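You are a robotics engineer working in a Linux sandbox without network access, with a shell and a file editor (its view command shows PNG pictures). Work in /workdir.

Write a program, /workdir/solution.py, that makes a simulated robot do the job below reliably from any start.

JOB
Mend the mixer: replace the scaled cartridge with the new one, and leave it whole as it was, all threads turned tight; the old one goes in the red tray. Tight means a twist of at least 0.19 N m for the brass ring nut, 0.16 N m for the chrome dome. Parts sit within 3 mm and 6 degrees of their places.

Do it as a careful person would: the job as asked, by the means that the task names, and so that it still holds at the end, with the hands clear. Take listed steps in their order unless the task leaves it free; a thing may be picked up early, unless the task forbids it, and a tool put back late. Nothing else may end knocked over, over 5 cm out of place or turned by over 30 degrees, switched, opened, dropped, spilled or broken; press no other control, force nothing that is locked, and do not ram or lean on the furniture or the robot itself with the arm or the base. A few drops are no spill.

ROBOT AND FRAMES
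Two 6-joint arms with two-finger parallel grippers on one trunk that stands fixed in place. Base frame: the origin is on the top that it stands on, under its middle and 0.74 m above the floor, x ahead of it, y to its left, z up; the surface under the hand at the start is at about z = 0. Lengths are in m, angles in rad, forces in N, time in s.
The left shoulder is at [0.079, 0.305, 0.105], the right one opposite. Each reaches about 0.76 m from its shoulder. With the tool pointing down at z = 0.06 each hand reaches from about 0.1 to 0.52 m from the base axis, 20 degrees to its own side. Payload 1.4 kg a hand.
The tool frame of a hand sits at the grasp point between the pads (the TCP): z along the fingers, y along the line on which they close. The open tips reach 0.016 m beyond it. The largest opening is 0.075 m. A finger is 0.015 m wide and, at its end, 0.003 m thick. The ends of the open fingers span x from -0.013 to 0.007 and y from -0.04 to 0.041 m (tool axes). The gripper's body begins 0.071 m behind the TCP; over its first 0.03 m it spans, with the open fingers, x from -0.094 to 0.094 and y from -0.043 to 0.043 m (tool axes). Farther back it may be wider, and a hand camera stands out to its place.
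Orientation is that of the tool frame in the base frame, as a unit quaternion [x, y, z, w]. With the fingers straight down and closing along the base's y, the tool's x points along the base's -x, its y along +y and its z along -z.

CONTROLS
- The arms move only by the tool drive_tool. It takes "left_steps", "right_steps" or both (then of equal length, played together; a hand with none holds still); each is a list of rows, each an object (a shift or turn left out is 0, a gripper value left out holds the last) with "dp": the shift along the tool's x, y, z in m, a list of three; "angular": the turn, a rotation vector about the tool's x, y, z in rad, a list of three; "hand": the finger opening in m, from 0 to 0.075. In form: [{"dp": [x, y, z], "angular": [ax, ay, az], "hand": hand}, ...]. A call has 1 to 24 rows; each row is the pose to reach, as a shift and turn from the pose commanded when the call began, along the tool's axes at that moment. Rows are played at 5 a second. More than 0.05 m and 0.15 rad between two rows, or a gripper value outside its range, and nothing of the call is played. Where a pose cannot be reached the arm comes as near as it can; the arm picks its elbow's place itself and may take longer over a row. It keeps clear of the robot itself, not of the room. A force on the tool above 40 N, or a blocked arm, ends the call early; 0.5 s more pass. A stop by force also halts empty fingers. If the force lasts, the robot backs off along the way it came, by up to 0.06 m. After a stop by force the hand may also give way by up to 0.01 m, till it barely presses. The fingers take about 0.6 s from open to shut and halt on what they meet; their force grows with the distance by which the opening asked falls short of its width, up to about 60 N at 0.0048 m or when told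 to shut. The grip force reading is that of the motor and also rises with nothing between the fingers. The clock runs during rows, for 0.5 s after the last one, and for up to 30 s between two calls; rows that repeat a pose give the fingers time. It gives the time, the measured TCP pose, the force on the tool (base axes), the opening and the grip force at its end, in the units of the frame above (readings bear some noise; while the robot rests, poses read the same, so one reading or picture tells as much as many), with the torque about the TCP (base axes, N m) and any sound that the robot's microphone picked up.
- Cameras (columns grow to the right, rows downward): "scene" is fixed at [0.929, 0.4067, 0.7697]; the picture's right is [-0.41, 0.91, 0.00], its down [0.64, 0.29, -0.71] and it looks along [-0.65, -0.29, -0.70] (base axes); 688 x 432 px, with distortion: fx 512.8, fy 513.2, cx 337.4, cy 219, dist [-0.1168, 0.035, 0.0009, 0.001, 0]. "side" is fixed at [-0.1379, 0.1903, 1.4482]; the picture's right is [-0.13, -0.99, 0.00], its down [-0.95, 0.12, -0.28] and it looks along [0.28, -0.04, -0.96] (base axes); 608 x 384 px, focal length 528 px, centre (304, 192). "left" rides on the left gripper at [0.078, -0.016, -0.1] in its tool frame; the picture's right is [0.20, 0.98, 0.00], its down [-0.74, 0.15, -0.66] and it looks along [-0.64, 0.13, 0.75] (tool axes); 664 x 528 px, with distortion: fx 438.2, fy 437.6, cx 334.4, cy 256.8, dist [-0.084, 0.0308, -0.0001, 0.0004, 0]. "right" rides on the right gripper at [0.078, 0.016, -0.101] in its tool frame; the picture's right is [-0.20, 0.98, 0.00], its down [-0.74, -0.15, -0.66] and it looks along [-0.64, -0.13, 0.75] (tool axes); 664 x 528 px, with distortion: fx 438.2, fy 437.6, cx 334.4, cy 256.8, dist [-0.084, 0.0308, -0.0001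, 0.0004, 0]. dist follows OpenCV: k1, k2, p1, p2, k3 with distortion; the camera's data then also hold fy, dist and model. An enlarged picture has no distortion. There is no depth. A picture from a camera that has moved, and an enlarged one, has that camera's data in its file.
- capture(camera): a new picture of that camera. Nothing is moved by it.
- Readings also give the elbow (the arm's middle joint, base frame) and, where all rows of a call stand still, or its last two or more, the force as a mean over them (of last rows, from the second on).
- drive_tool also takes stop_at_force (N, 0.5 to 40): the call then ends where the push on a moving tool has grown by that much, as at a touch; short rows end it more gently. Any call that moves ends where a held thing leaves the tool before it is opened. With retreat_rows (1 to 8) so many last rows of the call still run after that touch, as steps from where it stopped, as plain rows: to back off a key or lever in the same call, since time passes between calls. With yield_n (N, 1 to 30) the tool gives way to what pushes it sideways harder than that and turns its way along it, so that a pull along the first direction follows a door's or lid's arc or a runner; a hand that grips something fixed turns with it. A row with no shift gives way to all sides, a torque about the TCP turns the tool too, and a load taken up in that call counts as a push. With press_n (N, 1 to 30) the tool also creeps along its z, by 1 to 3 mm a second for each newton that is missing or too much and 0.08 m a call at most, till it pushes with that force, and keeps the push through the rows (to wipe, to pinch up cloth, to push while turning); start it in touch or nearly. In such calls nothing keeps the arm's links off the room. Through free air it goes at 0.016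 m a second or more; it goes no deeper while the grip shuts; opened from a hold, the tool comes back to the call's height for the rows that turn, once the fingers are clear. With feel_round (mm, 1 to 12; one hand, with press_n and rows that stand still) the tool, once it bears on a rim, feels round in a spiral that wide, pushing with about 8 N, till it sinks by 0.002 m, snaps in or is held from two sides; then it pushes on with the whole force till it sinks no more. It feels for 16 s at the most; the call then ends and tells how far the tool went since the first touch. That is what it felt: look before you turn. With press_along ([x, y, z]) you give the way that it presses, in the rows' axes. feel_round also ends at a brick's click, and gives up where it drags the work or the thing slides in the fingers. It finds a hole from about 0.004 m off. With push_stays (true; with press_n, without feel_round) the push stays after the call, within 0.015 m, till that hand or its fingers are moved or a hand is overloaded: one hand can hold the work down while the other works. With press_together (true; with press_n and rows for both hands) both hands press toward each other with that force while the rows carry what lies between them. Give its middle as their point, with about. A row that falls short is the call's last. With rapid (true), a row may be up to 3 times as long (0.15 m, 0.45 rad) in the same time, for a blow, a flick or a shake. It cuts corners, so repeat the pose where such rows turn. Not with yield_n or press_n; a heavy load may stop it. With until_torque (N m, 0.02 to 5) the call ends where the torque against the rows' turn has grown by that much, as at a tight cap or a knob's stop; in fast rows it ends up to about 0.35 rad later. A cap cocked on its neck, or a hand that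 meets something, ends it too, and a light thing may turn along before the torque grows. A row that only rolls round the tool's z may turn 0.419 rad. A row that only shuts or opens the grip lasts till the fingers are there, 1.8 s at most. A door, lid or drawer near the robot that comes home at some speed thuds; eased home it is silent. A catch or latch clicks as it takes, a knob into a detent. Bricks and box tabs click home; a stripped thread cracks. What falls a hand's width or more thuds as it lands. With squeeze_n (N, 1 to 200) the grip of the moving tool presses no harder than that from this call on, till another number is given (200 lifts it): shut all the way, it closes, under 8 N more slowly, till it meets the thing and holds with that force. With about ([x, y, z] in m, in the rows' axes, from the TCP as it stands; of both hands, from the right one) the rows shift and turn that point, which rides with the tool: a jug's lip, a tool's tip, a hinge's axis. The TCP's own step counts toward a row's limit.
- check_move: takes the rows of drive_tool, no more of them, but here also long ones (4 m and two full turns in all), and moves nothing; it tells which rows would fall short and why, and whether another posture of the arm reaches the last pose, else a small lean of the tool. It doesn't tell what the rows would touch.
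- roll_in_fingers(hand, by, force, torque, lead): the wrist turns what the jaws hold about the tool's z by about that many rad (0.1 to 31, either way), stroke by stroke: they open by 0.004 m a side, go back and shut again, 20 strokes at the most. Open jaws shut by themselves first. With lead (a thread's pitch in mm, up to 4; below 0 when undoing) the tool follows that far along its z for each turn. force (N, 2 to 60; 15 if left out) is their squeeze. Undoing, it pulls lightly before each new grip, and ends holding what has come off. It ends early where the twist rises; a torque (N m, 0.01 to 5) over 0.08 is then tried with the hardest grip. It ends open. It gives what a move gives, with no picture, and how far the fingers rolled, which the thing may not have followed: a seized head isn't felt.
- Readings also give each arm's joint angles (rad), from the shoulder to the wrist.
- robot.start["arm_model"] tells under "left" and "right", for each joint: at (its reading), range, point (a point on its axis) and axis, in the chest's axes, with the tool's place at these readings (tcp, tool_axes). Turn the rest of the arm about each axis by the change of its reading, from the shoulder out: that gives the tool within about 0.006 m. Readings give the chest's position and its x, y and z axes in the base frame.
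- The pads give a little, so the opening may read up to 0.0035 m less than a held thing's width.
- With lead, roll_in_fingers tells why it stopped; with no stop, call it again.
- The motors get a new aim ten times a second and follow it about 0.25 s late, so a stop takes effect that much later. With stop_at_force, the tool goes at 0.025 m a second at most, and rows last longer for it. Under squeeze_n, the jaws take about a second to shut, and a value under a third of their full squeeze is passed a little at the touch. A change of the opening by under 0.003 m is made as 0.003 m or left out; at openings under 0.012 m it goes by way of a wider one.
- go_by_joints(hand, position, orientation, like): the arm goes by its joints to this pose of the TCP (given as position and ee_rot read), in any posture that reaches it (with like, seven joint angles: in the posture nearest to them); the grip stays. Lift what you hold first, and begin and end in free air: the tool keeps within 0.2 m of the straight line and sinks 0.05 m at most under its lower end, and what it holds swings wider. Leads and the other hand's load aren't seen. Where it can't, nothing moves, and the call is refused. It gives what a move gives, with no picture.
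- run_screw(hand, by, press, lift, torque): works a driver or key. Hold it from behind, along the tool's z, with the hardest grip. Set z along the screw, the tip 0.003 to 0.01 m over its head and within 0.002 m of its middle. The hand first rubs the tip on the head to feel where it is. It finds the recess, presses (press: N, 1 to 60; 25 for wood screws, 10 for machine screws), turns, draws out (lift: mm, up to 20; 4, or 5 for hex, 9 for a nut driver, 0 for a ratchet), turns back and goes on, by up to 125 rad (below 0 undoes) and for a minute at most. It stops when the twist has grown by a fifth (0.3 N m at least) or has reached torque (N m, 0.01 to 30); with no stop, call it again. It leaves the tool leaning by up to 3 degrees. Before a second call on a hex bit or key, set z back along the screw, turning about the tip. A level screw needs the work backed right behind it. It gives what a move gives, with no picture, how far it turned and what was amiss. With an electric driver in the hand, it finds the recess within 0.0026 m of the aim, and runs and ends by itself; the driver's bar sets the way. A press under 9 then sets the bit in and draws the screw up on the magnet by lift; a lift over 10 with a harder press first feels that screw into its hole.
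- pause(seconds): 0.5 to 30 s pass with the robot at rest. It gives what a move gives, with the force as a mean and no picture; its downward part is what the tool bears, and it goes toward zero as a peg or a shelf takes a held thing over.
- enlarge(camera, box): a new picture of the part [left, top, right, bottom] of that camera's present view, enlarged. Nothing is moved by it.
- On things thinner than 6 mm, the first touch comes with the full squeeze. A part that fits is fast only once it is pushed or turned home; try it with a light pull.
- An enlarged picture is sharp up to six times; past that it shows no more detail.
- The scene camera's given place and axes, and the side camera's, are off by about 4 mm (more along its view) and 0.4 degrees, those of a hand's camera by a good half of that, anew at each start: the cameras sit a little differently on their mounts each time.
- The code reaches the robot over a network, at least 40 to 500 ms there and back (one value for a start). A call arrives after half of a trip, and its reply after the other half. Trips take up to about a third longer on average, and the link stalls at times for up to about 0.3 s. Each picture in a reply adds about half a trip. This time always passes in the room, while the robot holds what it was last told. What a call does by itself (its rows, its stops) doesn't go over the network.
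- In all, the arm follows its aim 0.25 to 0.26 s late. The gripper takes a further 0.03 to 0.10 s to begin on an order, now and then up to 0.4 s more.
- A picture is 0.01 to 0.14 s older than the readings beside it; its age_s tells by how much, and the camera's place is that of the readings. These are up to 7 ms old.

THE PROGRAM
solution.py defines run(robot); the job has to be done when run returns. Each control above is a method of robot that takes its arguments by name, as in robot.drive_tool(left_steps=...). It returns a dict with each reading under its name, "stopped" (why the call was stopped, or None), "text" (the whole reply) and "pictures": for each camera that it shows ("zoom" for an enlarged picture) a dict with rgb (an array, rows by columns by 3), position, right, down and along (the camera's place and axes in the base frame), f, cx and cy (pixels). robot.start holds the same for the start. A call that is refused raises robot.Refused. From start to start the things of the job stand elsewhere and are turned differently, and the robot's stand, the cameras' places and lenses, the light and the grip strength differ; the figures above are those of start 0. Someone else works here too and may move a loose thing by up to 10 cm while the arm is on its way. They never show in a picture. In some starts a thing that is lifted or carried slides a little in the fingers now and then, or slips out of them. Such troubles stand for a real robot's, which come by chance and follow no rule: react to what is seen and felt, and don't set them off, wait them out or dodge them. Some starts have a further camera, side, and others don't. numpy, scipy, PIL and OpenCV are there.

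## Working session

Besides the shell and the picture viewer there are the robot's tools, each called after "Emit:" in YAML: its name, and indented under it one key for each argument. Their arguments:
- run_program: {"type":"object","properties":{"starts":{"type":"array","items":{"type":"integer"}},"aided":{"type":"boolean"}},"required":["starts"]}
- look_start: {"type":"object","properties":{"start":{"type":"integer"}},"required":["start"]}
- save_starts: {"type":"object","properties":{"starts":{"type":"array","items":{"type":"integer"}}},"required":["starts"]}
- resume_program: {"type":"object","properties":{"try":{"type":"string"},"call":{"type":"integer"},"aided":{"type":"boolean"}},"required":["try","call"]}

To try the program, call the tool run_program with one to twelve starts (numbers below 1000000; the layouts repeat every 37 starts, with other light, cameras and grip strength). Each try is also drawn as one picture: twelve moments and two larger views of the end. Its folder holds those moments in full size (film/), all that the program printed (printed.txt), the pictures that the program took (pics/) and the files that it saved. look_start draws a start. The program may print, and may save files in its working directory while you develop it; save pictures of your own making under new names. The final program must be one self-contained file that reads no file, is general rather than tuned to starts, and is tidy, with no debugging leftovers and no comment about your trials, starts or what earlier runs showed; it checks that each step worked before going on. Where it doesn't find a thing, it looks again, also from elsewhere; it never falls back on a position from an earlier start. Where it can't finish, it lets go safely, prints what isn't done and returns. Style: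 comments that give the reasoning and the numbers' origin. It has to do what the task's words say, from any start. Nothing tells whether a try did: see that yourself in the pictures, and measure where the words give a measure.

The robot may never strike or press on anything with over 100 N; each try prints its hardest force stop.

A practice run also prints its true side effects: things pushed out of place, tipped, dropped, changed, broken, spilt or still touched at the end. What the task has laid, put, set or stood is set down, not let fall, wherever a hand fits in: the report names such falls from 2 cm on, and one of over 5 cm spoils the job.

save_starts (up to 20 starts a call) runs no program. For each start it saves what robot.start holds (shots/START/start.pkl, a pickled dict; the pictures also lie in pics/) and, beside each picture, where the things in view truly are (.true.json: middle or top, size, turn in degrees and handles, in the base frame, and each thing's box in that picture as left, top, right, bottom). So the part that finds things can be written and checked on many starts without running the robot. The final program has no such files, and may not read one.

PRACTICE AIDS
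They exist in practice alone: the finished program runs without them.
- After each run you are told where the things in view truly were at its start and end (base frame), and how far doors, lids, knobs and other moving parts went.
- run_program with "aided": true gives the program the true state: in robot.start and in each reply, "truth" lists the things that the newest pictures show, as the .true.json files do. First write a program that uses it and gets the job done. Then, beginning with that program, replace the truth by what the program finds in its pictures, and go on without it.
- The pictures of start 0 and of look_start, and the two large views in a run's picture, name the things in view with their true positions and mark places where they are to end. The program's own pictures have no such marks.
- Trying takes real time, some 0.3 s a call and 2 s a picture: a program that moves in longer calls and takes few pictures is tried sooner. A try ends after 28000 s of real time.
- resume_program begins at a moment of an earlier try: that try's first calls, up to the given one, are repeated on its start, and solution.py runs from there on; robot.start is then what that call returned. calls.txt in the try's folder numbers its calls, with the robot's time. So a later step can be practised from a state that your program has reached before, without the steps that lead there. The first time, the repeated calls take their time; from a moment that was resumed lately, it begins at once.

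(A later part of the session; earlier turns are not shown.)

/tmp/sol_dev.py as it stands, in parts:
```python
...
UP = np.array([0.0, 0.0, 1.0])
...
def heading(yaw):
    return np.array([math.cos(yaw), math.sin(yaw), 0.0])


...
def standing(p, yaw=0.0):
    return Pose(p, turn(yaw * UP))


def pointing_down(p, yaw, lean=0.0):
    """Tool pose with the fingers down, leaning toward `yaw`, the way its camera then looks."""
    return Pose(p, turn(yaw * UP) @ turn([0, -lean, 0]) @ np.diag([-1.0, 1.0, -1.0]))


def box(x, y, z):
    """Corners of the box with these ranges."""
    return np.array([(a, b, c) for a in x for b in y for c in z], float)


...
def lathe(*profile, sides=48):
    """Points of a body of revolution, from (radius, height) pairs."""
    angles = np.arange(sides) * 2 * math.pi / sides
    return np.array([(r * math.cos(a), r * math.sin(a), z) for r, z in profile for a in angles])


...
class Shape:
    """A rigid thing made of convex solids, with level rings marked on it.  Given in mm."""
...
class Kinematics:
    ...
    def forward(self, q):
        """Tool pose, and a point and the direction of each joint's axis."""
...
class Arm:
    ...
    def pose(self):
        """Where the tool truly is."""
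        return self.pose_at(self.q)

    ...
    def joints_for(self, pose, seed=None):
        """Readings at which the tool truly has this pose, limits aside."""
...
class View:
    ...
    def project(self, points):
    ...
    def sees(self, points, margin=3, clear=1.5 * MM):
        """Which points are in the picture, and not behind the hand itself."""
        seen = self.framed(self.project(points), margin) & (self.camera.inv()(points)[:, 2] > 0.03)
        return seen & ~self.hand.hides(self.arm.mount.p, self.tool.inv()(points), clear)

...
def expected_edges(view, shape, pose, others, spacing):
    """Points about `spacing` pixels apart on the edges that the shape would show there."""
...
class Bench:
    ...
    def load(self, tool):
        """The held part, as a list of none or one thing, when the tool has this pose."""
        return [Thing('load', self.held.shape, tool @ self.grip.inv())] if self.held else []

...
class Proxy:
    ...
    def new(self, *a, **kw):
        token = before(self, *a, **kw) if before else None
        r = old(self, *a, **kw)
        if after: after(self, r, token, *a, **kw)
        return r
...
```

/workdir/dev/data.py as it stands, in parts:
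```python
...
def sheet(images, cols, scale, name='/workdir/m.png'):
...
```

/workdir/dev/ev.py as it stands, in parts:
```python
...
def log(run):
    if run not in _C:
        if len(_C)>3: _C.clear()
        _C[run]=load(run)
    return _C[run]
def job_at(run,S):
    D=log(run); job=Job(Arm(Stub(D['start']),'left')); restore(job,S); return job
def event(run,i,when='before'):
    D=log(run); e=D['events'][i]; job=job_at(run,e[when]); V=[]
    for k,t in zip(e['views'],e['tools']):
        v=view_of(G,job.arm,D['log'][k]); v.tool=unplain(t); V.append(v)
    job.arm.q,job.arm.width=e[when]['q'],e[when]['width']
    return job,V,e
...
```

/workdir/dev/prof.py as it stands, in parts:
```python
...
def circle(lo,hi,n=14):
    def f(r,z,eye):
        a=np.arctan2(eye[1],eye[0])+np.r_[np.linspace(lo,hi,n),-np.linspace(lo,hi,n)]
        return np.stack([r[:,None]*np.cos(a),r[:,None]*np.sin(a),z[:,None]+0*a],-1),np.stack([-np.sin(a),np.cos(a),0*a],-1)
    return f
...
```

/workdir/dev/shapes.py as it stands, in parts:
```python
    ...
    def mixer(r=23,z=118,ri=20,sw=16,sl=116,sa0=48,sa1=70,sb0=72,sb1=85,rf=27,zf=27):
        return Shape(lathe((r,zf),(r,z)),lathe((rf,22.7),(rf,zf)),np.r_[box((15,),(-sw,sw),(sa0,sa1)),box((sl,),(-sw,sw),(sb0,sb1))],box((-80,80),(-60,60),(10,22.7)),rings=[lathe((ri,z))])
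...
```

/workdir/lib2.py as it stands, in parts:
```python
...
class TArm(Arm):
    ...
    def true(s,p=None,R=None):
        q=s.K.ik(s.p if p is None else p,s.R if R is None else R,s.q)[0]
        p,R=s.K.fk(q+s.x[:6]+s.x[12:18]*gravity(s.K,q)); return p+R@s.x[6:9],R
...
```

```bash
cd /workdir; cat src/p3_calib.py dev_tail.py build.py dev/ev.py; cat dev/d4.py
```

```text
# ---------------------------------------------------------------------------- calibration

def robust_weights(residuals, scale):
    """Cauchy weights: a residual of several times the scale hardly counts."""
    return 1 / (1 + (residuals / scale) ** 2) / scale ** 2


def fit_mount(arm, views):
    """Find where the camera truly sits on the hand, from the outline of the open fingers.

    The fingers stay put in all pictures while the background changes, so the mean picture
    shows them dark on an even ground.
    """
    view = copy.copy(views[0])
    view.tool, arm.mount = Pose(), arm.given_mount
    light = np.mean([np.log(v.smooth().mean(2) + 10) for v in views], 0)
    points, tangents = [], []
    for side in (-1, 1):
        for line, sense in ((FINGER_OUTER, 1), (FINGER_INNER, -1)):
            p, t = along_lines((line + [0, view.width / 2, 0]) * [1, side, 1], 2.5 * MM)
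            points.append(p)
            tangents.append(t * side * sense)
    points, tangents = np.concatenate(points), np.concatenate(tangents)
    normals = view.across(points, tangents)[1]
    steps = np.arange(-8, 8.1) * MM
    shifts = grid(steps, steps, 1.5 * steps[::2]) @ arm.mount.R.T
    pixels = view.project(points + shifts[:, None])
    contrast = view.sample(light, pixels + 3 * normals) - view.sample(light, pixels - 3 * normals)
    shift = shifts[np.argmax(np.minimum(contrast, 0.4).mean(1))]
    for reach in (5, 3, 2, 2):
        pixels, normals = view.across(points + shift, tangents)
        steps, rises = view.profiles(light, pixels, normals, reach)
        offsets, heights = best_peaks(steps, rises, rises)
        slopes = view.slopes(points + shift, normals)
        weighted = slopes.T * robust_weights(offsets, reach / 3) * (heights > 0.02)
        shift = shift + np.linalg.solve(weighted @ slopes + np.eye(3), weighted @ offsets)
    if np.median(np.abs(offsets)) > 1:
        raise GiveUp('the fingers are not seen clearly enough to calibrate the camera')
    arm.mount = arm.given_mount.shifted(-shift)
    # The fingers are a neutral grey, which tells the colour of the light.
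    faces = view.project(grid([6.5 * MM], [-1, 1], np.arange(-45, -20) * MM)
                         * [1, view.width / 2 + 5 * MM, 1] + shift)
    grey = np.sum([v.sample(v.rgb, faces).mean(0) for v in views], 0)
    arm.white = grey / grey.mean()


class Plan:
    """The table seen from above, as a map of cells, from some pictures."""
    CELL = 4 * MM

    def __init__(self, views, middle, reach, level):
        steps = np.arange(-reach, reach, self.CELL)
        self.cells = grid(middle[0] + steps, middle[1] + steps, [level])
        self.views, self.shape = views, (len(steps), len(steps))
        self.seen = np.array([view.sees(self.cells) for view in views])

    def share(self, colour):
        """In what share of the pictures that show a cell it has this colour."""
        hits = [view.sample(view.colours[colour], view.project(self.cells)) for view in self.views]
        return (hits * self.seen).sum(0) / np.maximum(self.seen.sum(0), 1)

    def rectangle(self, evidence, size):
        """Pose of the rectangle that covers the most evidence, and that sum over its area."""
        evidence = (evidence * self.seen.any(0)).reshape(self.shape).astype(np.float32)
        half = math.ceil(math.hypot(*size) / 2 / self.CELL)
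        steps = np.arange(-half, half + 1) * self.CELL
        best = None, -1.0
        for yaw in np.radians(np.arange(0, 180, 2)):
            inset = np.array(size) / 2 - np.abs(grid(steps, steps) @ turn(yaw * UP)[:2, :2])
            kernel = np.clip(inset.min(1) / self.CELL + 0.5, 0, 1).reshape(len(steps), -1)
            sums = cv2.filter2D(evidence, -1, kernel / kernel.sum(), borderType=cv2.BORDER_CONSTANT)
            if sums.max() > best[1]:
                best = standing(self.cells[sums.argmax()] * [1, 1, 0], yaw), sums.max()
        return best


class Landmark:
    """A flat rectangle of known size and height whose edges the arm is calibrated against."""

    def __init__(self, size, level, green_inside, pose):
        self.size, self.level, self.green_inside, self.pose = size, level, green_inside, pose
        corners = np.array([(1, 1, 0), (-1, 1, 0), (-1, -1, 0), (1, -1, 0)]) * [*size, 0] / 2
        self.points, tangents = along_lines(corners + level * UP, sum(size) / 90, closed=True)
        self.tangents = -tangents

    def covers(self, points, margin=0.0):
        return (np.abs(self.pose.inv()(points)[:, :2]) < np.array(self.size) / 2 + margin).all(1)

    def edges(self, view, reach, others):
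        """Outline points, their normals in the picture, and how far off the edge is found."""
        points = self.pose(self.points)
        shown = view.sees(points, -reach if reach > 15 else reach + 3, 0 if reach > 15 else 3 * MM)
        for other in others:
            shown &= ~other.hides(view.camera.p, points, 2 * MM)
        pixels, normals = view.across(points[shown], self.tangents[shown] @ self.pose.R.T)
        if reach > 15:
            # Far from the fit, the board's edge is where the last green ends, going outward.
            steps, rises = view.profiles(-view.colours['green'].astype(np.float32), pixels, normals, reach, 1)
            offsets, heights = best_peaks(steps, rises, (rises > 0.3) * (steps + reach + 1))
            found = heights > 0.3
            found &= view.sees(view.on_level(pixels + (offsets + 4)[:, None] * normals, self.level), 5, 3 * MM)
        else:
            steps, rises = view.profiles(view.off_green, pixels, normals, reach, 3)
            if self.green_inside:
                # The wooden rim gives a second rise farther out: take the first clear one.
                merit = (rises > 0.45 * rises.max(1, keepdims=True)) * (reach + 1 - steps)
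            else:
                rises = -rises
                merit = rises
            offsets, heights = best_peaks(steps, rises, merit)
            found = heights > 2.0
        return points[shown][found], normals[found], offsets[found], shown.sum()


# What each of the arm's errors is expected to be at most, as a standard deviation.
ERROR_SPREAD = np.r_[np.radians([0.01, 3, 3, 3, 3, 3]), np.radians([0.001, 0.1, 0.3, 0.4, 0.8, 0.3]),
                     [0.003] * 6, [2 * MM] * 3, np.radians([0.3] * 3),
                     4 * MM, np.radians([0.5, 1.2]), [0.007] * 9]
SLACK = np.radians([0.08] * 6)


def calibrate(arm, views, landmarks, reaches, others=()):
    """Fit the arm's errors and the landmarks' places so that all pictures agree (Gauss-Newton).

    Each picture also gets a little slack of its own in each joint, for what the model lacks.
    """
    own = len(arm.errors)
    first_view = own + 3 * len(landmarks)
    spread = np.r_[ERROR_SPREAD, np.ones(first_view - own), np.tile(SLACK, len(views))]
    for reach in reaches:
        rows, misses, tried = [], [], 0
        for i, view in enumerate(views):
            twists = arm.twists(view.q + view.slack)
            for k, landmark in enumerate(landmarks):
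                points, normals, offsets, count = landmark.edges(view, reach, others)
                slopes = view.slopes(points, normals)
                row = np.zeros((len(points), len(spread)))
                row[:, :own] = -np.c_[slopes, np.cross(points, slopes)] @ twists.T
                row[:, own + 3 * k:][:, :3] = np.c_[slopes[:, :2], np.cross(points - landmark.pose.p, slopes)[:, 2]]
                row[:, first_view + 6 * i:][:, :6] = row[:, :6]
                rows.append(row)
                misses.append(offsets)
                tried += count
        rows, misses = np.concatenate(rows), np.concatenate(misses)
        now = np.concatenate([arm.errors, np.zeros(first_view - own), *[v.slack for v in views]])
        step = np.zeros(len(spread))
        for scale in np.geomspace(reach / 2, max(reach / 12, 0.7), 6):
            # Neighbouring points share their errors, so each counts for a fraction only.
            weighted = rows.T * robust_weights(misses - rows @ step, scale) / 4
            step = np.linalg.solve(weighted @ rows + np.diag(spread ** -2), weighted @ misses - now / spread ** 2)
        arm.errors = arm.errors + step[:own]
        for landmark, (x, y, yaw) in zip(landmarks, step[own:first_view].reshape(-1, 3)):
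            landmark.pose = landmark.pose.turned(yaw * UP).shifted([x, y, 0])
        for view, slack in zip(views, step[first_view:].reshape(-1, 6)):
            view.slack = view.slack + slack
            view.tool = arm.pose_at(view.q + view.slack)
    return np.sum(np.abs(misses - rows @ step) < 1.0) / max(tried, 1)


BOARD_SIZE, BOARD_TOP = (0.5978, 0.2578), 10 * MM
PLATE_SIZE, PLATE_TOP = (0.16, 0.12), 22.7 * MM


# ======== development harness
import sys, pickle, time, base64, zlib, traceback
np.set_printoptions(precision=1, suppress=True, linewidth=220)
VIEWS, EVENTS, CHECKS, NOTES = [], [], {}, []
NAMES = dict(lever='tap lever', dome='chrome dome', nut='nut', old='scaled', new='new cartridge', mixer='basin mixer', tray='red tray')
def say(*a):
    NOTES.append(f'[{P.n:3d}] ' + ' '.join(str(x) for x in a))
class Proxy:
    def __init__(s, robot):
        s.robot, s.start, s.Refused, s.n, s.truth, s.last = robot, robot.start, robot.Refused, 0, {}, None
    def __getattr__(s, name):
        def call(**kw):
            r = getattr(s.robot, name)(**kw); s.n += 1; s.last = r
            s.now = {}
            for t in r.get('truth') or []:
                for k, v in NAMES.items():
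                    if v in t['name'] and 'leaflet' not in t['name']: s.truth[k] = s.now[k] = t
            odd = [l for l in r.get('text', '').split('\n') if l.startswith(('heard', 'stop', 'left hand')) and not l.startswith('stops so')]
            if odd or r.get('stopped'): say('   !', *[o[:110] for o in odd or [r.get('stopped')]])
            return r
        return call
def plain(p): return None if p is None else (p.p.copy(), p.R.copy())
def unplain(p): return None if p is None else Pose(*p)
KEYS = 'lever dome nut old new mixer tray'.split()
def key_of(job, t): return next((k for k in KEYS if getattr(job, k) is t), None)
def state(job):
    a = job.arm
    return dict(errors=a.errors.copy(), mount=plain(a.mount), given=plain(a.given_mount), white=a.white, aim=plain(a.aim), poses={k: plain(getattr(job, k).pose) for k in KEYS},
                mounted=[key_of(job, t) for t in job.mounted], held=key_of(job, job.held), grip=plain(job.grip), board=plain(job.board.pose) if job.board else None,
                keyed={k: getattr(job, k).keyed for k in KEYS[:5]}, held_width=getattr(job, 'held_width', 0), done=list(job.done), q=a.q, width=a.width)
def restore(job, S):
    a = job.arm
    a.errors, a.mount, a.given_mount, a.white, a.aim = S['errors'].copy(), unplain(S['mount']), unplain(S['given']), S['white'], unplain(S['aim'])
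    for k in KEYS: getattr(job, k).pose = unplain(S['poses'][k])
    for k, v in S['keyed'].items(): getattr(job, k).keyed = v
    job.mounted = [getattr(job, k) for k in S['mounted']]; job.held = S['held'] and getattr(job, S['held']); job.grip = unplain(S['grip'])
    job.board = S['board'] and Landmark(BOARD_SIZE, BOARD_TOP, True, unplain(S['board'])); job.held_width = S['held_width']; job.done = list(S['done'])
    a.q, a.width = S['q'], S['width']
def true_axis(k, T=None):
    t = (T or P.truth).get(k)
    if not t: return None
    c = np.array(t['centre']); c[2] = t['foot_top_z'][0]
    if k in ('lever', 'mixer'): c = c - (0.036 if k == 'lever' else 0.018) * heading(math.radians(t['yaw']))
    return c, t['yaw'], t['tilt']
def tell(k):
    a, m = true_axis(k), true_axis('mixer')
    if not a or not m: return '-'
    return f"true {k}{'' if k in P.now else '(old)'} d={(a[0] - m[0] * [1, 1, 0]) * 1e3} yaw={wrap(a[1] - m[1], 360):.0f} tilt={a[2]}"
def mine(job, k):
    t = getattr(job, k); pose = job.arm.pose @ job.grip.inv() if t is job.held else t.pose
    if pose is None or job.mixer.pose is None: return '-'
    m = true_axis('mixer'); rot = turn((math.radians(m[1]) - job.mixer.pose.yaw) * UP) if m else np.eye(3)
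    return f"mine d={rot @ (pose.p - job.mixer.pose.p * [1, 1, 0]) * 1e3} yaw={math.degrees(wrap(pose.yaw - job.mixer.pose.yaw)):.0f} tilt={math.degrees(pose.tilt):.0f}"
SHARES = []
def hook(cls, name, before=None, after=None):
    old = getattr(cls, name)
    def new(self, *a, **kw):
        token = before(self, *a, **kw) if before else None
        r = old(self, *a, **kw)
        if after: after(self, r, token, *a, **kw)
        return r
    setattr(cls, name, new)
def install():
    global refine
    old_refine = refine
    def logged_refine(*a, **kw):
        r = old_refine(*a, **kw); SHARES.append(round(float(r[1]), 2)); return r
    refine = logged_refine
    def after_look(arm, view, *a, **kw):
        pic = next(iter(P.last['pictures'].values())); pic = {k: v for k, v in pic.items() if k != 'rgb'}
        pic['png'] = cv2.imencode('.png', np.ascontiguousarray(view.rgb))[1].tobytes()
        view.index = len(VIEWS); VIEWS.append(dict(pic=pic, q=arm.q, width=arm.width, truth=P.last.get('truth'), call=P.n, tag=''))
    hook(Arm, 'look', after=after_look)
    def logger(name):
        def before(job, *a, **kw):
            SHARES.clear(); return state(job), time.process_time()
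        def after(job, r, token, *a, **kw):
            views = [v for x in a for v in (x if isinstance(x, list) else [x]) if isinstance(v, View)]
            k = next((key_of(job, x) for x in a if isinstance(x, Thing)), None) or (key_of(job, job.held) if name == 'measure_held' else None)
            EVENTS.append(dict(name=name, part=k, before=token[0], after=state(job), views=[v.index for v in views], tools=[plain(v.tool) for v in views], result=r, truth=dict(P.now), call=P.n,
                               args=[x for x in a if isinstance(x, (float, str, np.ndarray))]))
            if name == 'measure_mixer':
                d = job.mixer.pose.p - token[0]['poses']['mixer'][0]; more = f'moved {d * 1e3} z={job.mixer.pose.p[2] * 1e3:.1f}'
            else: more = f'{mine(job, k)} | {tell(k)}' if k else ''
            say(f'  e{len(EVENTS) - 1} {name}', k or '', f'v{views[-1].index}' if views else '', np.round(r, 2) if isinstance(r, float) else r, SHARES, more)
        return before, after
    for name in LOGGED: hook(Job, name, *logger(name))
    def before_press(arm, goal, *a, **kw):
        k = key_of(JOB, JOB.held)
        return f'{mine(JOB, k)} | {tell(k)}' if k else ''
    def after_press(arm, r, token, *a, **kw):
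        k = key_of(JOB, JOB.held)
        say(f'  press from {token} -> short {r * 1e3:.1f} lag {(arm.pose.p[2] - arm.goal.p[2]) * 1e3:.1f} F={arm.force[2]} w={arm.width * 1e3:.1f}', tell(k) if k else '')
    hook(Arm, 'press', before_press, after_press)
    hook(Job, 'close_on', after=lambda job, r, t, part, *a: say(f'  closed w={job.arm.width * 1e3:.1f}', tell(key_of(job, part))))
    hook(Job, 'twist', after=lambda job, r, t, part, *a: say(f'  twist {r:.2f}', tell(key_of(job, part))))
    hook(Job, 'comes_free', after=lambda job, r, t: say('  free', r))
    def before_step(job, step, part):
        CHECKS[f'{step.__name__}_{key_of(job, part)}'] = (P.n, state(job)); say('==', step.__name__, part.name, f't={P.last.get("t") if P.last else 0} cpu={time.process_time():.0f}')
    hook(Job, 'persist', before_step)
    hook(Job, 'recover', lambda job, part: say('  RECOVER', sys.exc_info()[1], f'w={job.arm.width * 1e3:.1f} z={job.arm.pose.p[2] * 1e3:.0f}', tell(key_of(job, part))))
    old_init = Job.__init__
    def init(job, *a):
        global JOB
        old_init(job, *a); JOB = job
        if CHECK: restore(job, pickle.loads(zlib.decompress(base64.b64decode(CHECK))))
    Job.__init__ = init
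LOGGED = ['measure', 'measure_held', 'measure_mixer', 'measure_key', 'search', 'is_clear']
CHECK = None
real_run = run
def run(robot):
    global P
    P = Proxy(robot); P.now = {}; install(); t0 = time.time()
    try:
        real_run(P)
    except BaseException as e:
        say('EXC', traceback.format_exc()[-1500:]); print('EXC', repr(e), NOTES[-2][:150] if len(NOTES) > 1 else '')
    finally:
        S = dict(robot.start); S['pictures'] = {k: v for k, v in S['pictures'].items() if k == 'left'}
        pickle.dump(dict(start=S, log=VIEWS, events=EVENTS, checks=CHECKS), open('log.pkl', 'wb'))
        open('notes.txt', 'w').write('\n'.join(NOTES) + '\n')
        print(f'calls {P.n} views {len(VIEWS)} real {time.time() - t0:.0f} cpu {time.process_time():.0f}')
"""build.py [final | RUN CHECKNAME]"""
import sys, glob, pickle, base64, zlib
src = ''.join(open(f).read() for f in sorted(glob.glob('/workdir/src/p*.py')))
if sys.argv[1:] != ['final']:
    tail = open('/workdir/dev_tail.py').read()
    if len(sys.argv) > 2:
        D = pickle.load(open(f'/workdir/runs/{sys.argv[1]}/log.pkl', 'rb')); n, S = D['checks'][sys.argv[2]]
        tail = tail.replace('CHECK = None', 'CHECK = ' + repr(base64.b64encode(zlib.compress(pickle.dumps(S))).decode())); print('resume at call', n)
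    src += tail
compile(src, 'solution.py', 'exec'); open('/workdir/solution.py', 'w').write(src)
"""replay logged events offline"""
from data import *
import shapes
G={'__name__':'sol'}
src=''.join(open(f).read() for f in sorted(glob.glob('/workdir/src/p*.py')))+open('/workdir/dev_tail.py').read()
open('/tmp/sol_dev.py','w').write(src); exec(compile(src,'/tmp/sol_dev.py','exec'),G)
globals().update({k:v for k,v in G.items() if k not in('__name__','load','run')})
np.set_printoptions(precision=2, suppress=True, linewidth=200)
_C={}
def log(run):
    if run not in _C:
        if len(_C)>3: _C.clear()
        _C[run]=load(run)
    return _C[run]
def job_at(run,S):
    D=log(run); job=Job(Arm(Stub(D['start']),'left')); restore(job,S); return job
def event(run,i,when='before'):
    D=log(run); e=D['events'][i]; job=job_at(run,e[when]); V=[]
    for k,t in zip(e['views'],e['tools']):
        v=view_of(G,job.arm,D['log'][k]); v.tool=unplain(t); V.append(v)
    job.arm.q,job.arm.width=e[when]['q'],e[when]['width']
    return job,V,e
def events(run,name,part=None):
    return [i for i,e in enumerate(log(run)['events']) if e['name']==name and (part is None or e['part']==part)]
def over(v,items,size=450): return shapes.overlay(G,v,items,size=size)
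from ev import *
for run in ('028_start18','028_start3','028_start7'):
    D=log(run); job=job_at(run,D['checks']['fit_new'][1]); arm=job.arm; p=job.new
    print(run,p.pose.p,p.pose.R[:,2],'bearing',arm.bearing(p.pose.p))
    yaw=math.atan2(-p.pose.R[1,2],-p.pose.R[0,2])
    for zz in (20,49):
      for side in (0,-0.6,0.6,math.pi,math.pi-0.6,math.pi+0.6):
        out=[]
        for lean in (-0.7,-0.45,-0.2,0,0.3,0.7):
            T=hold(p.pose(zz*MM*UP),yaw+side,lean); q=arm.joints_for(T)
            if q is None: out.append('     none    '); continue
            r=arm.kin.room(q); pts=T(hand_shape(50,True).probes)
            out.append(f'j{r.argmin()}{r.min():5.2f} c{arm.clearance(q,pts)*1e3:4.0f}')
        print(zz,f'{side:4.1f}',' | '.join(out))
```

```bash
cd /workdir; ls runs/028_start18 runs/028_start18/film | head -40; tail -32 runs/028_start18/notes.txt | cut -c1-220; tail -12 runs/028_start7/notes.txt | cut -c1-260; ls shots | tr '\n' ' '
```

```text
runs/028_start18:
calls.txt
film
film.png
log.pkl
notes.txt
pics
printed.txt
solution.py

runs/028_start18/film:
00_0s.png
01_22s.png
02_46s.png
03_67s.png
04_88s.png
05_106s.png
06_137s.png
07_164s.png
08_197s.png
09_235s.png
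10_291s.png
11_328s.png
[132]   free True
[138]   e8 measure_held nut v21 True [0.35, 0.48] mine d=[ -16.2 -133.6   61.7] yaw=-46 tilt=6 | true nut d=[ -17. -133.   59.] yaw=-34 tilt=4
[138]   e9 is_clear  v21 True [] 
[142]   press from mine d=[ -16.5 -131.5   16.9] yaw=-45 tilt=0 | true nut d=[ -16. -131.   16.] yaw=-34 tilt=2 -> short 2.4 lag 2.4 F=4.5 w=34.9 true nut d=[ -16. -131.   10.] yaw=-34 tilt=2
[145] == remove scaled cartridge t=292.8 cpu=20
[150]   e10 measure_mixer  v22 True [0.63] moved [-0.3 -1.1 -0.6] z=-0.1
[155]   closed w=8.6 true old d=[ 0. -1. 76.] yaw=0 tilt=0
[160]   e11 measure_held old v23 True [0.6, 0.6] mine d=[ 26.  149.8  64.3] yaw=14 tilt=0 | true old d=[ 24. 147.  63.] yaw=15 tilt=0
[160]   e12 is_clear  v23 True [] 
[165]   press from mine d=[ 25.8 150.1  21.7] yaw=14 tilt=0 | true old d=[ 24. 147.  21.] yaw=15 tilt=1 -> short 1.7 lag 1.8 F=7.2 w=8.3 true old d=[ 25. 147.  14.] yaw=15 tilt=1
[168] == fit new cartridge t=328.1 cpu=21
[168] EXC Traceback (most recent call last):
  File "solution.py", line 1925, in run
    real_run(P)
    ~~~~~~~~^^^
  File "solution.py", line 1808, in run
    Job(Arm(robot, 'left')).mend()
    ~~~~~~~~~~~~~~~~~~~~~~~~~~~~^^
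  File "solution.py", line 1803, in mend
    self.persist(step, part)
    ~~~~~~~~~~~~^^^^^^^^^^^^
  File "solution.py", line 1869, in new
    r = old(self, *a, **kw)
  File "solution.py", line 1788, in persist
    return step(part)
  File "solution.py", line 1756, in fit
    self.fetch(part)
    ~~~~~~~~~~^^^^^^
  File "solution.py", line 1533, in fetch
    raise GiveUp(f'the {part.name} lies where the hand cannot get at it')
<run_path>.GiveUp: the new cartridge lies where the hand cannot get at it

  File "solution.py", line 1808, in run
    Job(Arm(robot, 'left')).mend()
    ~~~~~~~~~~~~~~~~~~~~~~~~~~~~^^
  File "solution.py", line 1803, in mend
    self.persist(step, part)
    ~~~~~~~~~~~~^^^^^^^^^^^^
  File "solution.py", line 1869, in new
    r = old(self, *a, **kw)
  File "solution.py", line 1792, in persist
    raise GiveUp(f'the {part.name} gave trouble time and again')
<run_path>.GiveUp: the new cartridge gave trouble time and again

0 1 10 11 12 13 14 15 16 17 18 19 2 20 21 22 23 24 25 26 27 28 29 3 30 31 32 33 34 35 36 4 5 6 7 8 9 
```

```bash
cd /workdir; python - <<'E'
import json,glob,os
for s in sorted(int(x) for x in os.listdir('shots')):
    T={}
    for f in glob.glob(f'shots/{s}/**/*.true.json',recursive=True):
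        d=json.load(open(f))
        for t in (d if isinstance(d,list) else d.get('things',d.get('truth',[]))):
            T[t['name']]=t
    if s<37:
        n=[t for k,t in T.items() if 'new' in k]; m=[t for k,t in T.items() if 'basin' in k]; r=[t for k,t in T.items() if 'tray' in k]
        f=lambda t:(t[0].get('centre'),t[0].get('yaw'),t[0].get('tilt')) if t else None
        print(s,'new',f(n),'mix',f(m)[:2] if m else None,'tray',f(r)[:2] if r else None)
E
```

```text
0 new ([0.232, 0.484, 0.047], 71.0, 0) mix ([0.365, 0.253, 0.064], 161.0) tray ([0.36, 0.445, 0.023], -90.0)
1 new ([0.212, 0.409, 0.047], 83.0, 0) mix ([0.365, 0.253, 0.064], 161.0) tray ([0.36, 0.445, 0.023], -90.0)
2 new ([0.194, 0.442, 0.047], 3.0, 0) mix ([0.365, 0.253, 0.064], 161.0) tray ([0.36, 0.445, 0.023], -90.0)
3 new ([0.137, 0.23, 0.017], 85.0, 90) mix ([0.317, 0.195, 0.064], -180.0) tray ([0.36, 0.345, 0.023], -90.0)
4 new ([0.215, 0.383, 0.047], 29.0, 0) mix ([0.317, 0.195, 0.064], -180.0) tray ([0.36, 0.345, 0.023], -90.0)
5 new ([0.2, 0.356, 0.047], 134.0, 0) mix ([0.317, 0.195, 0.064], -180.0) tray ([0.36, 0.345, 0.023], -90.0)
6 new ([0.133, 0.405, 0.017], -86.0, 90) mix ([0.365, 0.253, 0.064], 161.0) tray ([0.36, 0.445, 0.023], -90.0)
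7 new ([0.131, 0.443, 0.018], -85.0, 90) mix ([0.365, 0.253, 0.064], 161.0) tray ([0.36, 0.445, 0.023], -90.0)
8 new ([0.215, 0.496, 0.047], -75.0, 0) mix ([0.365, 0.253, 0.064], 161.0) tray ([0.36, 0.445, 0.023], -90.0)
9 new ([0.14, 0.453, 0.018], -87.0, 90) mix ([0.365, 0.253, 0.064], 161.0) tray ([0.36, 0.445, 0.023], -90.0)
10 new ([0.229, 0.361, 0.047], -133.0, 0) mix ([0.317, 0.195, 0.064], -180.0) tray ([0.36, 0.345, 0.023], -90.0)
11 new ([0.238, 0.362, 0.047], 154.0, 0) mix ([0.317, 0.195, 0.064], -180.0) tray ([0.36, 0.345, 0.023], -90.0)
12 new ([0.228, 0.402, 0.047], -3.0, 0) mix ([0.317, 0.195, 0.064], -180.0) tray ([0.36, 0.345, 0.023], -90.0)
13 new ([0.237, 0.396, 0.047], 41.0, 0) mix ([0.317, 0.195, 0.064], -180.0) tray ([0.36, 0.345, 0.023], -90.0)
14 new ([0.211, 0.398, 0.047], 95.0, 0) mix ([0.317, 0.195, 0.064], -180.0) tray ([0.36, 0.345, 0.023], -90.0)
15 new ([0.229, 0.461, 0.047], 88.0, 0) mix ([0.365, 0.253, 0.064], 161.0) tray ([0.36, 0.445, 0.023], -90.0)
16 new ([0.131, 0.407, 0.018], -91.0, 90) mix ([0.365, 0.253, 0.064], 161.0) tray ([0.36, 0.445, 0.023], -90.0)
17 new ([0.211, 0.374, 0.047], -80.0, 0) mix ([0.317, 0.195, 0.064], -180.0) tray ([0.36, 0.345, 0.023], -90.0)
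18 new ([0.133, 0.26, 0.017], -95.0, 90) mix ([0.317, 0.195, 0.064], -180.0) tray ([0.36, 0.345, 0.023], -90.0)
19 new ([0.214, 0.402, 0.047], -84.0, 0) mix ([0.317, 0.195, 0.064], -180.0) tray ([0.36, 0.345, 0.023], -90.0)
20 new ([0.217, 0.384, 0.047], -91.0, 0) mix ([0.317, 0.195, 0.064], -180.0) tray ([0.36, 0.345, 0.023], -90.0)
21 new ([0.14, 0.441, 0.018], -91.0, 90) mix ([0.365, 0.253, 0.064], 161.0) tray ([0.36, 0.445, 0.023], -90.0)
22 new ([0.221, 0.41, 0.047], -140.0, 0) mix ([0.317, 0.195, 0.064], -180.0) tray ([0.36, 0.345, 0.023], -90.0)
23 new ([0.22, 0.384, 0.047], 26.0, 0) mix ([0.317, 0.195, 0.064], -180.0) tray ([0.36, 0.345, 0.023], -90.0)
24 new ([0.241, 0.385, 0.047], -142.0, 0) mix ([0.317, 0.195, 0.064], -180.0) tray ([0.36, 0.345, 0.023], -90.0)
25 new ([0.237, 0.37, 0.047], -108.0, 0) mix ([0.317, 0.195, 0.064], -180.0) tray ([0.36, 0.345, 0.023], -90.0)
26 new ([0.197, 0.438, 0.047], -175.0, 0) mix ([0.365, 0.253, 0.064], 161.0) tray ([0.36, 0.445, 0.023], -90.0)
27 new ([0.237, 0.296, 0.047], -59.0, 0) mix ([0.317, 0.195, 0.064], -180.0) tray ([0.36, 0.345, 0.023], -90.0)
28 new ([0.236, 0.478, 0.047], 165.0, 0) mix ([0.365, 0.253, 0.064], 161.0) tray ([0.36, 0.445, 0.023], -90.0)
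29 new ([0.204, 0.352, 0.047], -84.0, 0) mix ([0.317, 0.195, 0.064], -180.0) tray ([0.36, 0.345, 0.023], -90.0)
30 new ([0.14, 0.385, 0.016], 87.0, 90) mix ([0.365, 0.253, 0.064], 161.0) tray ([0.36, 0.445, 0.023], -90.0)
31 new ([0.231, 0.39, 0.047], 131.0, 0) mix ([0.317, 0.195, 0.064], -180.0) tray ([0.36, 0.345, 0.023], -90.0)
32 new ([0.237, 0.298, 0.047], -31.0, 0) mix ([0.317, 0.195, 0.064], -180.0) tray ([0.27, 0.423, 0.022], 82.0)
33 new ([0.246, 0.363, 0.047], 26.0, 0) mix ([0.317, 0.195, 0.064], -180.0) tray ([0.353, 0.323, 0.023], 178.0)
34 new ([0.24, 0.398, 0.047], 65.0, 0) mix ([0.317, 0.195, 0.064], -180.0) tray ([0.36, 0.345, 0.023], -90.0)
35 new ([0.244, 0.366, 0.047], -32.0, 0) mix ([0.317, 0.195, 0.064], -180.0) tray ([0.36, 0.345, 0.023], -90.0)
36 new ([0.136, 0.451, 0.018], -90.0, 90) mix ([0.365, 0.254, 0.064], 161.0) tray ([0.36, 0.445, 0.023], -90.0)
```

```bash
cd /workdir; python - <<'E'
import cv2,glob,numpy as np
ims=[]
for s in (18,3,30,7):
    f=glob.glob(f'shots/{s}/pics/*scene.png')[0]; im=cv2.imread(f); ims.append(cv2.resize(im[40:300,200:620],None,fx=1.6,fy=1.6))
cv2.imwrite('m.png',np.vstack([np.hstack(ims[:2]),np.hstack(ims[2:])]))
E
cd dev; python d4.py
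```

```text
028_start18 [0.19 0.25 0.02] [-1.    0.07 -0.  ] bearing -0.34292243953140406
20  0.0 j3 0.17 c  11 | j3 0.29 c   0 | j3 0.40 c -12 | j3 0.47 c -15 | j2 0.36 c -15 | j2 0.20 c -24
20 -0.6 j3 0.17 c   8 | j3 0.29 c  -5 | j3 0.40 c -23 | j3 0.47 c -23 | j2 0.36 c -23 | j2 0.21 c -29
20  0.6 j3 0.24 c  32 | j3 0.34 c  35 | j3 0.41 c  17 | j3 0.45 c   2 | j2 0.38 c -19 | j3 0.29 c -18
20  3.1 j1-0.60 c -30 | j5-2.64 c -31 | j5-1.76 c -33 | j5-1.45 c -31 | j5-1.24 c -14 | j5-1.10 c  21
20  2.5 j2 0.05 c -30 | j3 0.07 c -33 | j5-0.20 c -33 | j5-0.50 c -31 | j5-0.70 c -13 | j5-0.82 c  23
20  3.7 j2 0.26 c -13 | j2 0.27 c -15 | j2 0.31 c -21 | j5 0.07 c -21 | j5-0.37 c -16 | j5-0.76 c   5
49  0.0 j3 0.22 c  -7 | j3 0.31 c -13 | j3 0.38 c -12 | j3 0.40 c -16 | j2 0.33 c -17 | j3 0.09 c -26
49 -0.6 j3 0.21 c  -9 | j3 0.30 c -22 | j3 0.38 c -24 | j3 0.41 c -27 | j2 0.33 c -12 | j3 0.13 c -32
49  0.6 j3 0.27 c  16 | j3 0.33 c   9 | j3 0.37 c -11 | j3 0.37 c -26 | j3 0.31 c -31 | j3 0.09 c -29
49  3.1 j0-1.01 c -33 | j3-0.43 c -30 | j5-2.38 c -31 | j5-1.70 c -30 | j5-1.32 c -27 | j5-1.13 c  -4
49  2.5 j2 0.09 c -24 | j3-0.08 c -20 | j3-0.03 c -27 | j5-0.58 c -18 | j5-0.79 c -22 | j5-0.88 c   3
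49  3.7 j2 0.29 c -30 | j2 0.28 c -29 | j3 0.23 c -31 | j3 0.20 c -27 | j5-0.30 c -29 | j5-0.77 c -19
028_start3 [0.16 0.23 0.02] [-1.    0.07  0.  ] bearing -0.624662108327177
20  0.0 j3 0.34 c  13 | j3 0.44 c  10 | j3 0.52 c  10 | j2 0.48 c   7 | j2 0.37 c -14 | j2 0.28 c -21
20 -0.6 j3 0.30 c   5 | j3 0.42 c -10 | j3 0.52 c -27 | j2 0.50 c -29 | j2 0.35 c -27 | j1 0.02 c -27
20  0.6 j3 0.42 c  22 | j3 0.48 c   5 | j2 0.49 c  -8 | j2 0.44 c -14 | j2 0.40 c -13 | j5-0.08 c -13
20  3.1 j1-0.68 c -24 | j5-3.15 c -29 | j5-2.54 c -32 | j5-2.10 c -30 | j5-1.68 c -30 | j5-1.41 c  -2
20  2.5 j0-0.01 c -26 | j5-0.65 c -21 | j5-1.25 c -15 | j5-1.18 c -22 | j5-1.15 c -12 | j5-1.13 c  19
20  3.7 j2 0.41 c -11 | j2 0.38 c -11 | j2 0.38 c -12 | j2 0.39 c -16 | j5 0.09 c -16 | j5-0.45 c  -7
49  0.0 j3 0.37 c   7 | j3 0.44 c  10 | j3 0.48 c  -5 | j2 0.42 c -18 | j2 0.35 c -33 | j5 0.02 c -30
49 -0.6 j3 0.34 c -13 | j3 0.42 c -24 | j3 0.49 c -24 | j2 0.44 c -27 | j2 0.33 c -29 | j3-0.30 c -20
49  0.6 j3 0.44 c  -5 | j3 0.46 c -22 | j2 0.41 c -24 | j2 0.39 c -25 | j3 0.34 c -27 | j5-0.36 c -29
49  3.1 j1-0.72 c -29 | j3-0.52 c -27 | j5-2.99 c -30 | j5-2.47 c -28 | j5-1.85 c -27 | j5-1.46 c -23
49  2.5 j0-0.21 c -30 | j5-0.59 c -33 | j3-0.27 c -25 | j5-1.58 c -22 | j5-1.32 c -27 | j5-1.21 c  -5
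49  3.7 j3 0.45 c -17 | j2 0.41 c -25 | j2 0.38 c -23 | j2 0.37 c -26 | j5 0.26 c -31 | j5-0.42 c -25
028_start7 [0.17 0.45 0.02] [-1.   -0.05 -0.  ] bearing 0.936427308650703
20  0.0 j3 0.27 c  43 | j3 0.40 c  47 | j3 0.52 c  50 | j3 0.60 c  47 | j2 0.51 c  34 | j2 0.40 c  23
20 -0.6 j3 0.46 c  59 | j3 0.53 c  55 | j3 0.56 c  54 | j2 0.56 c  53 | j5 0.40 c  52 | j5-0.08 c  53
20  0.6 j3 0.16 c  39 | j3 0.32 c  33 | j3 0.49 c  18 | j3 0.61 c   0 | j2 0.47 c -24 | j2 0.22 c -26
20  3.1 j5-3.11 c  30 | j5-2.83 c  31 | j5-2.54 c  27 | j5-2.32 c  24 | j5-2.01 c  30 | j5-1.66 c  48
20  2.5 j3 0.47 c  60 | j3 0.54 c  55 | j3 0.57 c  54 | j2 0.56 c  53 | j5 0.45 c  52 | j5-0.03 c  53
20  3.7 j5-2.42 c -24 | j5-2.01 c -31 | j5-1.75 c  -6 | j5-1.60 c  11 | j5-1.44 c  32 | j5-1.30 c  64
49  0.0 j3 0.32 c  38 | j3 0.43 c  45 | j3 0.52 c  43 | j2 0.57 c  34 | j2 0.49 c  24 | j5 0.35 c  28
49 -0.6 j3 0.50 c  40 | j2 0.52 c  40 | j2 0.50 c  38 | j2 0.50 c  36 | j5 0.24 c  35 | j5-0.26 c  41
49  0.6 j3 0.20 c  28 | j3 0.35 c  19 | j3 0.49 c   6 | j3 0.59 c  -6 | j2 0.45 c  -6 | j2 0.25 c -21
49  3.1 j5-3.31 c  27 | j5-3.04 c  29 | j5-2.75 c  26 | j5-2.51 c  24 | j5-2.16 c  26 | j5-1.74 c  35
49  2.5 j3 0.41 c  54 | j3 0.49 c  45 | j3 0.54 c  39 | j2 0.54 c  37 | j2 0.51 c  36 | j5 0.07 c  37
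49  3.7 j5-2.87 c -24 | j5-2.41 c -29 | j5-2.03 c -28 | j5-1.81 c -11 | j5-1.58 c  13 | j5-1.38 c  45
```

View /workdir/m.png

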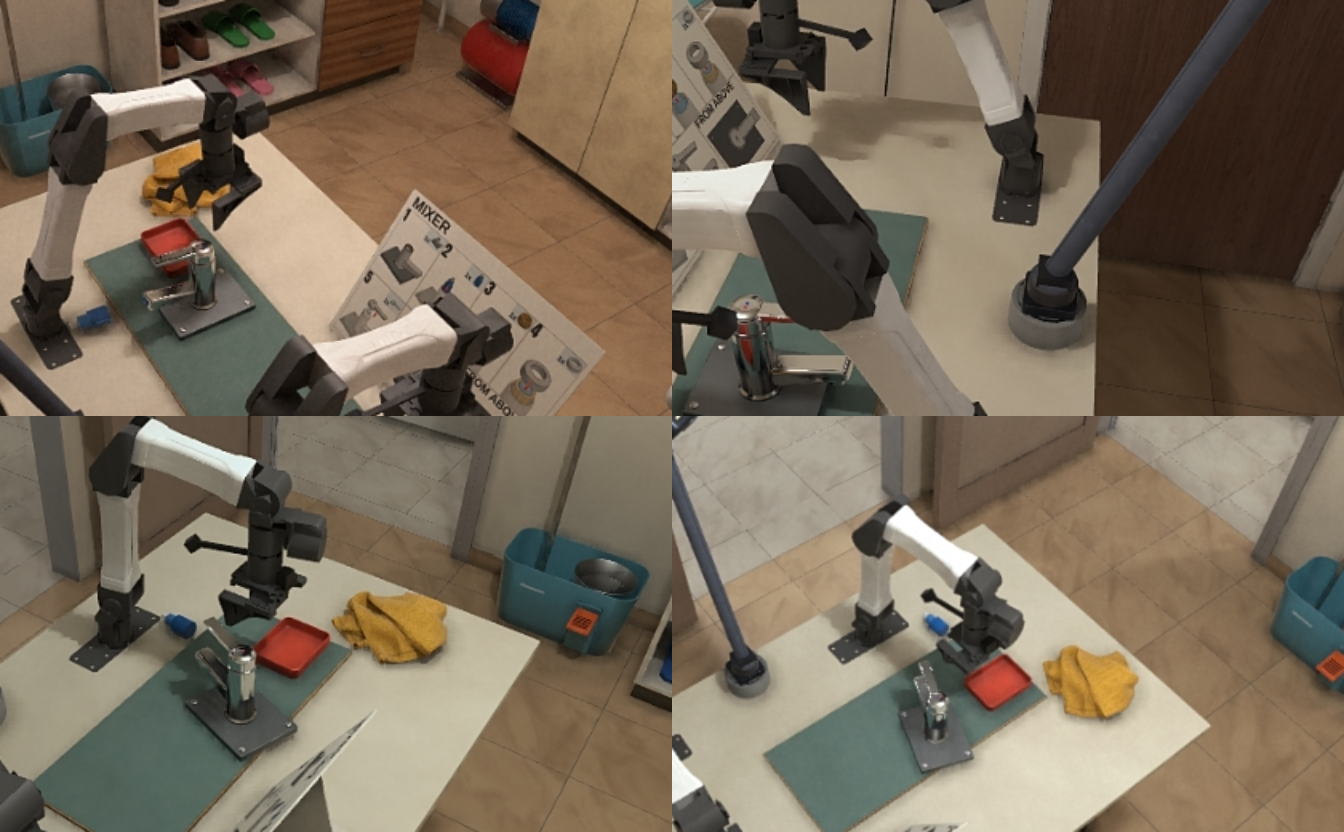

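```bash
cd /workdir; grep -h "search" runs/028_start{18,3,7}/notes.txt | cut -c1-250; grep -n "fit new" -A14 runs/028_start7/notes.txt | cut -c1-250;  grep -n "fit new" -A10 runs/028_start3/notes.txt | cut -c1-250; cd dev; python - <<'E'
from ev import *
for run in ('028_start18','028_start3','028_start7'):
    D=log(run); job=job_at(run,D['checks']['fit_new'][1]); arm=job.arm
    print(run,job.new.pose.p*1e3,job.mixer.pose.p*1e3,job.board.pose.p*1e3,job.board.pose.yaw,arm.kin.points[:3]*1e3)
    print([ (t['name'],t['centre']) for t in D['log'][-1]['truth']])
    for v in D['log']:
        for t in v['truth'] or []:
            if 'new' in t['name']: print(t['centre'],t['yaw'],end=' ')
    print()
print(arm.kin.limits, arm.kin.axes, arm.kin.points, arm.kin.home)
E
```

```text
[ 34]   e0 search new v15 True [0.54, 0.31, 0.36, 0.31] mine d=[-167.4   62.9   18.4] yaw=-133 tilt=90 | true new d=[-202.   65.   -3.] yaw=85 tilt=90
[ 35]   e0 search new v15 True [0.59, 0.4, 0.22, 0.22] mine d=[-162.7   33.5   18.2] yaw=-9 tilt=90 | true new d=[-198.   35.   -8.] yaw=-95 tilt=90
[ 34]   e0 search new v15 True [0.46, 0.32, 0.3, 0.23] mine d=[-215.3  198.8   17.5] yaw=-157 tilt=90 | true new d=[-251.   195.9   -7. ] yaw=114 tilt=90
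36:[168] == fit new cartridge t=348.7 cpu=44
37-[173]   e13 measure new v24 True [0.48] mine d=[-212.4  203.9   17.9] yaw=25 tilt=90 | true new d=[-251.   195.9   -7. ] yaw=114 tilt=90
38-[175]    ! left hand out of reach, approached as far as the arm can: row 2 (row 2: the arm would meet the robot's body; s
39-[175]   RECOVER a move ended early: out of reach w=50.5 z=38 true new d=[-251.   195.9   -7. ] yaw=114 tilt=90
40-[183]   e14 measure new v25 True [0.45] mine d=[-213.3  203.9   18.1] yaw=21 tilt=90 | true new d=[-251.   195.9   -7. ] yaw=114 tilt=90
41-[185]    ! left hand out of reach, approached as far as the arm can: row 2 (row 2: the arm would meet the robot's body; s
42-[185]   RECOVER a move ended early: out of reach w=50.0 z=38 true new d=[-251.   195.9   -7. ] yaw=114 tilt=90
43-[193]   e15 measure new v26 True [0.46] mine d=[-213.5  204.    18.4] yaw=17 tilt=90 | true new d=[-251.   195.9   -7. ] yaw=114 tilt=90
44-[195]    ! left hand out of reach, approached as far as the arm can: row 2 (row 2: the arm would meet the robot's body; s
45-[195]   RECOVER a move ended early: out of reach w=50.0 z=38 true new d=[-251.   195.9   -7. ] yaw=114 tilt=90
46-[203]   e16 measure new v27 True [0.44] mine d=[-213.3  203.9   18.1] yaw=18 tilt=90 | true new d=[-251.   195.9   -7. ] yaw=114 tilt=90
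47-[205]    ! left hand out of reach, approached as far as the arm can: row 2 (row 2: the arm would meet the robot's body; s
48-[205]   RECOVER a move ended early: out of reach w=50.0 z=38 true new d=[-251.   195.9   -7. ] yaw=114 tilt=90
49-[209] EXC Traceback (most recent call last):
50-  File "solution.py", line 1925, in run
36:[169] == fit new cartridge t=343.7 cpu=59
37-[169] EXC Traceback (most recent call last):
38-  File "solution.py", line 1925, in run
39-    real_run(P)
40-    ~~~~~~~~^^^
41-  File "solution.py", line 1808, in run
42-    Job(Arm(robot, 'left')).mend()
43-    ~~~~~~~~~~~~~~~~~~~~~~~~~~~~^^
44-  File "solution.py", line 1803, in mend
45-    self.persist(step, part)
46-    ~~~~~~~~~~~~^^^^^^^^^^^^
028_start18 [187.25 254.57  18.35] [354.23 191.01  -0.13] [339.09 117.01   0.  ] 1.5689505558404808 [[ 60.  300.   64.3]
 [ 80.  299.9 105.2]
 [191.3 299.4 344.6]]Traceback (most recent call last):
  File "<stdin>", line 5, in <module>
KeyError: 'centre'
```

```bash
cd /workdir/dev; python - <<'E'
from ev import *
for run in ('027_start12','028_start18','028_start3','028_start7','028_start32'):
    D=log(run); job=job_at(run,D['checks']['fit_new'][1]); arm=job.arm
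    T={t['name']:t for v in D['log'] for t in (v['truth'] or []) if 'centre' in t}
    m=[t for k,t in T.items() if 'basin' in k][0]
    c=np.array(m['centre'])-0.018*heading(math.radians(m['yaw']))
    print(run,'mine',job.mixer.pose.p*1e3,round(math.degrees(job.mixer.pose.yaw),1),'true',c*1e3,m['yaw'],'board',job.board.pose.p*1e3,round(math.degrees(job.board.pose.yaw),1))
    print('   off',np.degrees(arm.errors[:6]),'sag',np.degrees(arm.errors[6:12]),'hand',arm.errors[18:21]*1e3,np.degrees(arm.errors[21:24]),'foot',arm.errors[24]*1e3,np.degrees(arm.errors[25:27]),'stretch',arm.errors[27:]*100)
    T=pointing_down(job.mixer.pose.p+0.15*UP,0); q=arm.joints_for(T); print('   read-true at the mixer',(arm.kin.forward(q)[0].p-T.p)*1e3)
print(arm.kin.limits, arm.kin.axes, arm.kin.points, arm.kin.home)
E
```

```text
027_start12 mine [328.61 191.06   0.6 ] -179.7 true [ 573.06 -125.02  133.  ] -87.0 board [313.11 115.84   0.  ] 89.5
   off [-0.   -0.07 -1.29  1.59 -0.92  2.14] sag [ 0.    0.04  0.12  0.16  0.26 -0.  ] hand [ 0.03 -1.29 -0.29] [-0.07 -0.1   0.  ] foot -1.870806227139368 [-0.01 -0.06] stretch [ 0.45 -0.06 -0.04 -0.18  0.   -0.24 -0.05  0.16  0.33]
   read-true at the mixer [ 5.51  3.97 -1.01]
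028_start18 mine [354.23 191.01  -0.13] -179.5 true [ 608. -155.  133.] -90.0 board [339.09 117.01   0.  ] 89.9
   off [-0.   -0.04 -2.66 -4.26  1.08  6.81] sag [ 0.    0.09  0.35 -0.07  0.11 -0.  ] hand [ 0.12 -0.91  0.34] [-0.15 -0.23 -0.05] foot 0.5374041329428921 [ 0.08 -0.53] stretch [ 0.75 -0.19 -0.51  0.5   0.07 -0.5   0.36 -0.15  0.12]
   read-true at the mixer [-19.05   9.95   1.76]
028_start3 mine [319.85 195.09   0.6 ] -179.6 true [ 594.57 -128.07  133.  ] -95.0 board [304.8 121.    0. ] 89.8
   off [ 0.    0.79 -0.44  3.37 -0.87 -2.34] sag [0.   0.02 0.06 0.21 0.13 0.01] hand [-0.67  0.2  -0.15] [0.01 0.26 0.02] foot -1.456656478042579 [-0.03 -0.79] stretch [ 0.55 -0.09 -0.76 -0.19 -0.42 -0.05  0.27  0.14  0.56]
   read-true at the mixer [15.46 -4.55 -1.14]
028_start7 mine [382.87 246.2    1.82] 162.1 true [ 613.31 -115.    133.  ] -91.0 board [321.64 219.67   0.  ] 90.1
   off [-0.    0.09 -1.06  0.25  0.54  1.93] sag [ 0.    0.05  0.1   0.17  0.19 -0.  ] hand [-0.97  0.59 -0.66] [-0.13 -0.03 -0.03] foot -1.2783224571972243 [-0.07 -0.59] stretch [ 0.4   0.09 -0.14 -0.26  0.35  0.37  0.79  0.06  0.22]
   read-true at the mixer [-0.83 -0.12 -2.76]
028_start32 mine [330.67 205.51   0.5 ] -179.2 true [ 572.37 -183.01  133.  ] -88.0 board [317.94  72.62   0.  ] 91.0
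   off [-0.    0.85 -1.93  1.77  3.58 -1.17] sag [0.   0.04 0.2  0.04 0.47 0.  ] hand [0.25 0.3  0.85] [-0.32 -0.19  0.01] foot 0.0008001635726610575 [-0.41 -0.73] stretch [ 0.6   0.16 -0.18 -0.45  0.31  0.   -0.18  0.37  0.5 ]
   read-true at the mixer [  3.04 -13.37   0.37]
[[-2.58  3.02]
 [-1.54  2.06]
 [ 0.03  3.05]
 [-1.54  1.54]
 [ 0.03  3.11]
 [-2.06  2.06]] [[ 0.  0. -1.]
 [ 0.  1.  0.]
 [ 0.  1.  0.]
 [ 0.  1.  0.]
 [ 1. -0.  0.]
 [-0.  0.  1.]] [[0.06 0.3  0.06]
 [0.08 0.3  0.11]
 [0.19 0.3  0.34]
 [0.44 0.3  0.37]
 [0.48 0.3  0.29]
 [0.44 0.3  0.26]] [0.   0.43 1.29 1.42 1.57 0.01]
```

```bash
cd /workdir/dev; python - <<'E'
from ev import *
import pickle
ims=[]
for run,s in (('028_start18',18),('028_start3',3),('028_start7',7)):
    D=log(run); job=job_at(run,D['checks']['fit_new'][1]); arm=job.arm
    e=D['events'][0]; job,V,e=event(run,0,'after')
    foot=Shape(lathe((30,0),(30,60)),box((-35,35),(-100,100),(0,3)))
    fp=standing(job.foot)
    best=sorted(V,key=lambda v:-v.sees(np.array([job.foot+[0.03,0,0.02],job.foot+[0.03,0.05,0],job.foot+[0.03,-0.05,0],job.foot]),5).sum())[:2]
    for v in best:
        im=v.rgb.copy()
        for sh,ps in ((foot,fp),(job.new.shape,job.new.pose)):
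            pts,_=expected_edges(v,sh,ps,[],5)
            for p in v.project(pts): cv2.circle(im,tuple(int(x) for x in p),1,(255,255,0),-1)
        ims.append(im)
sheet(ims,3,0.8)
E
```

```text
(no output)
```

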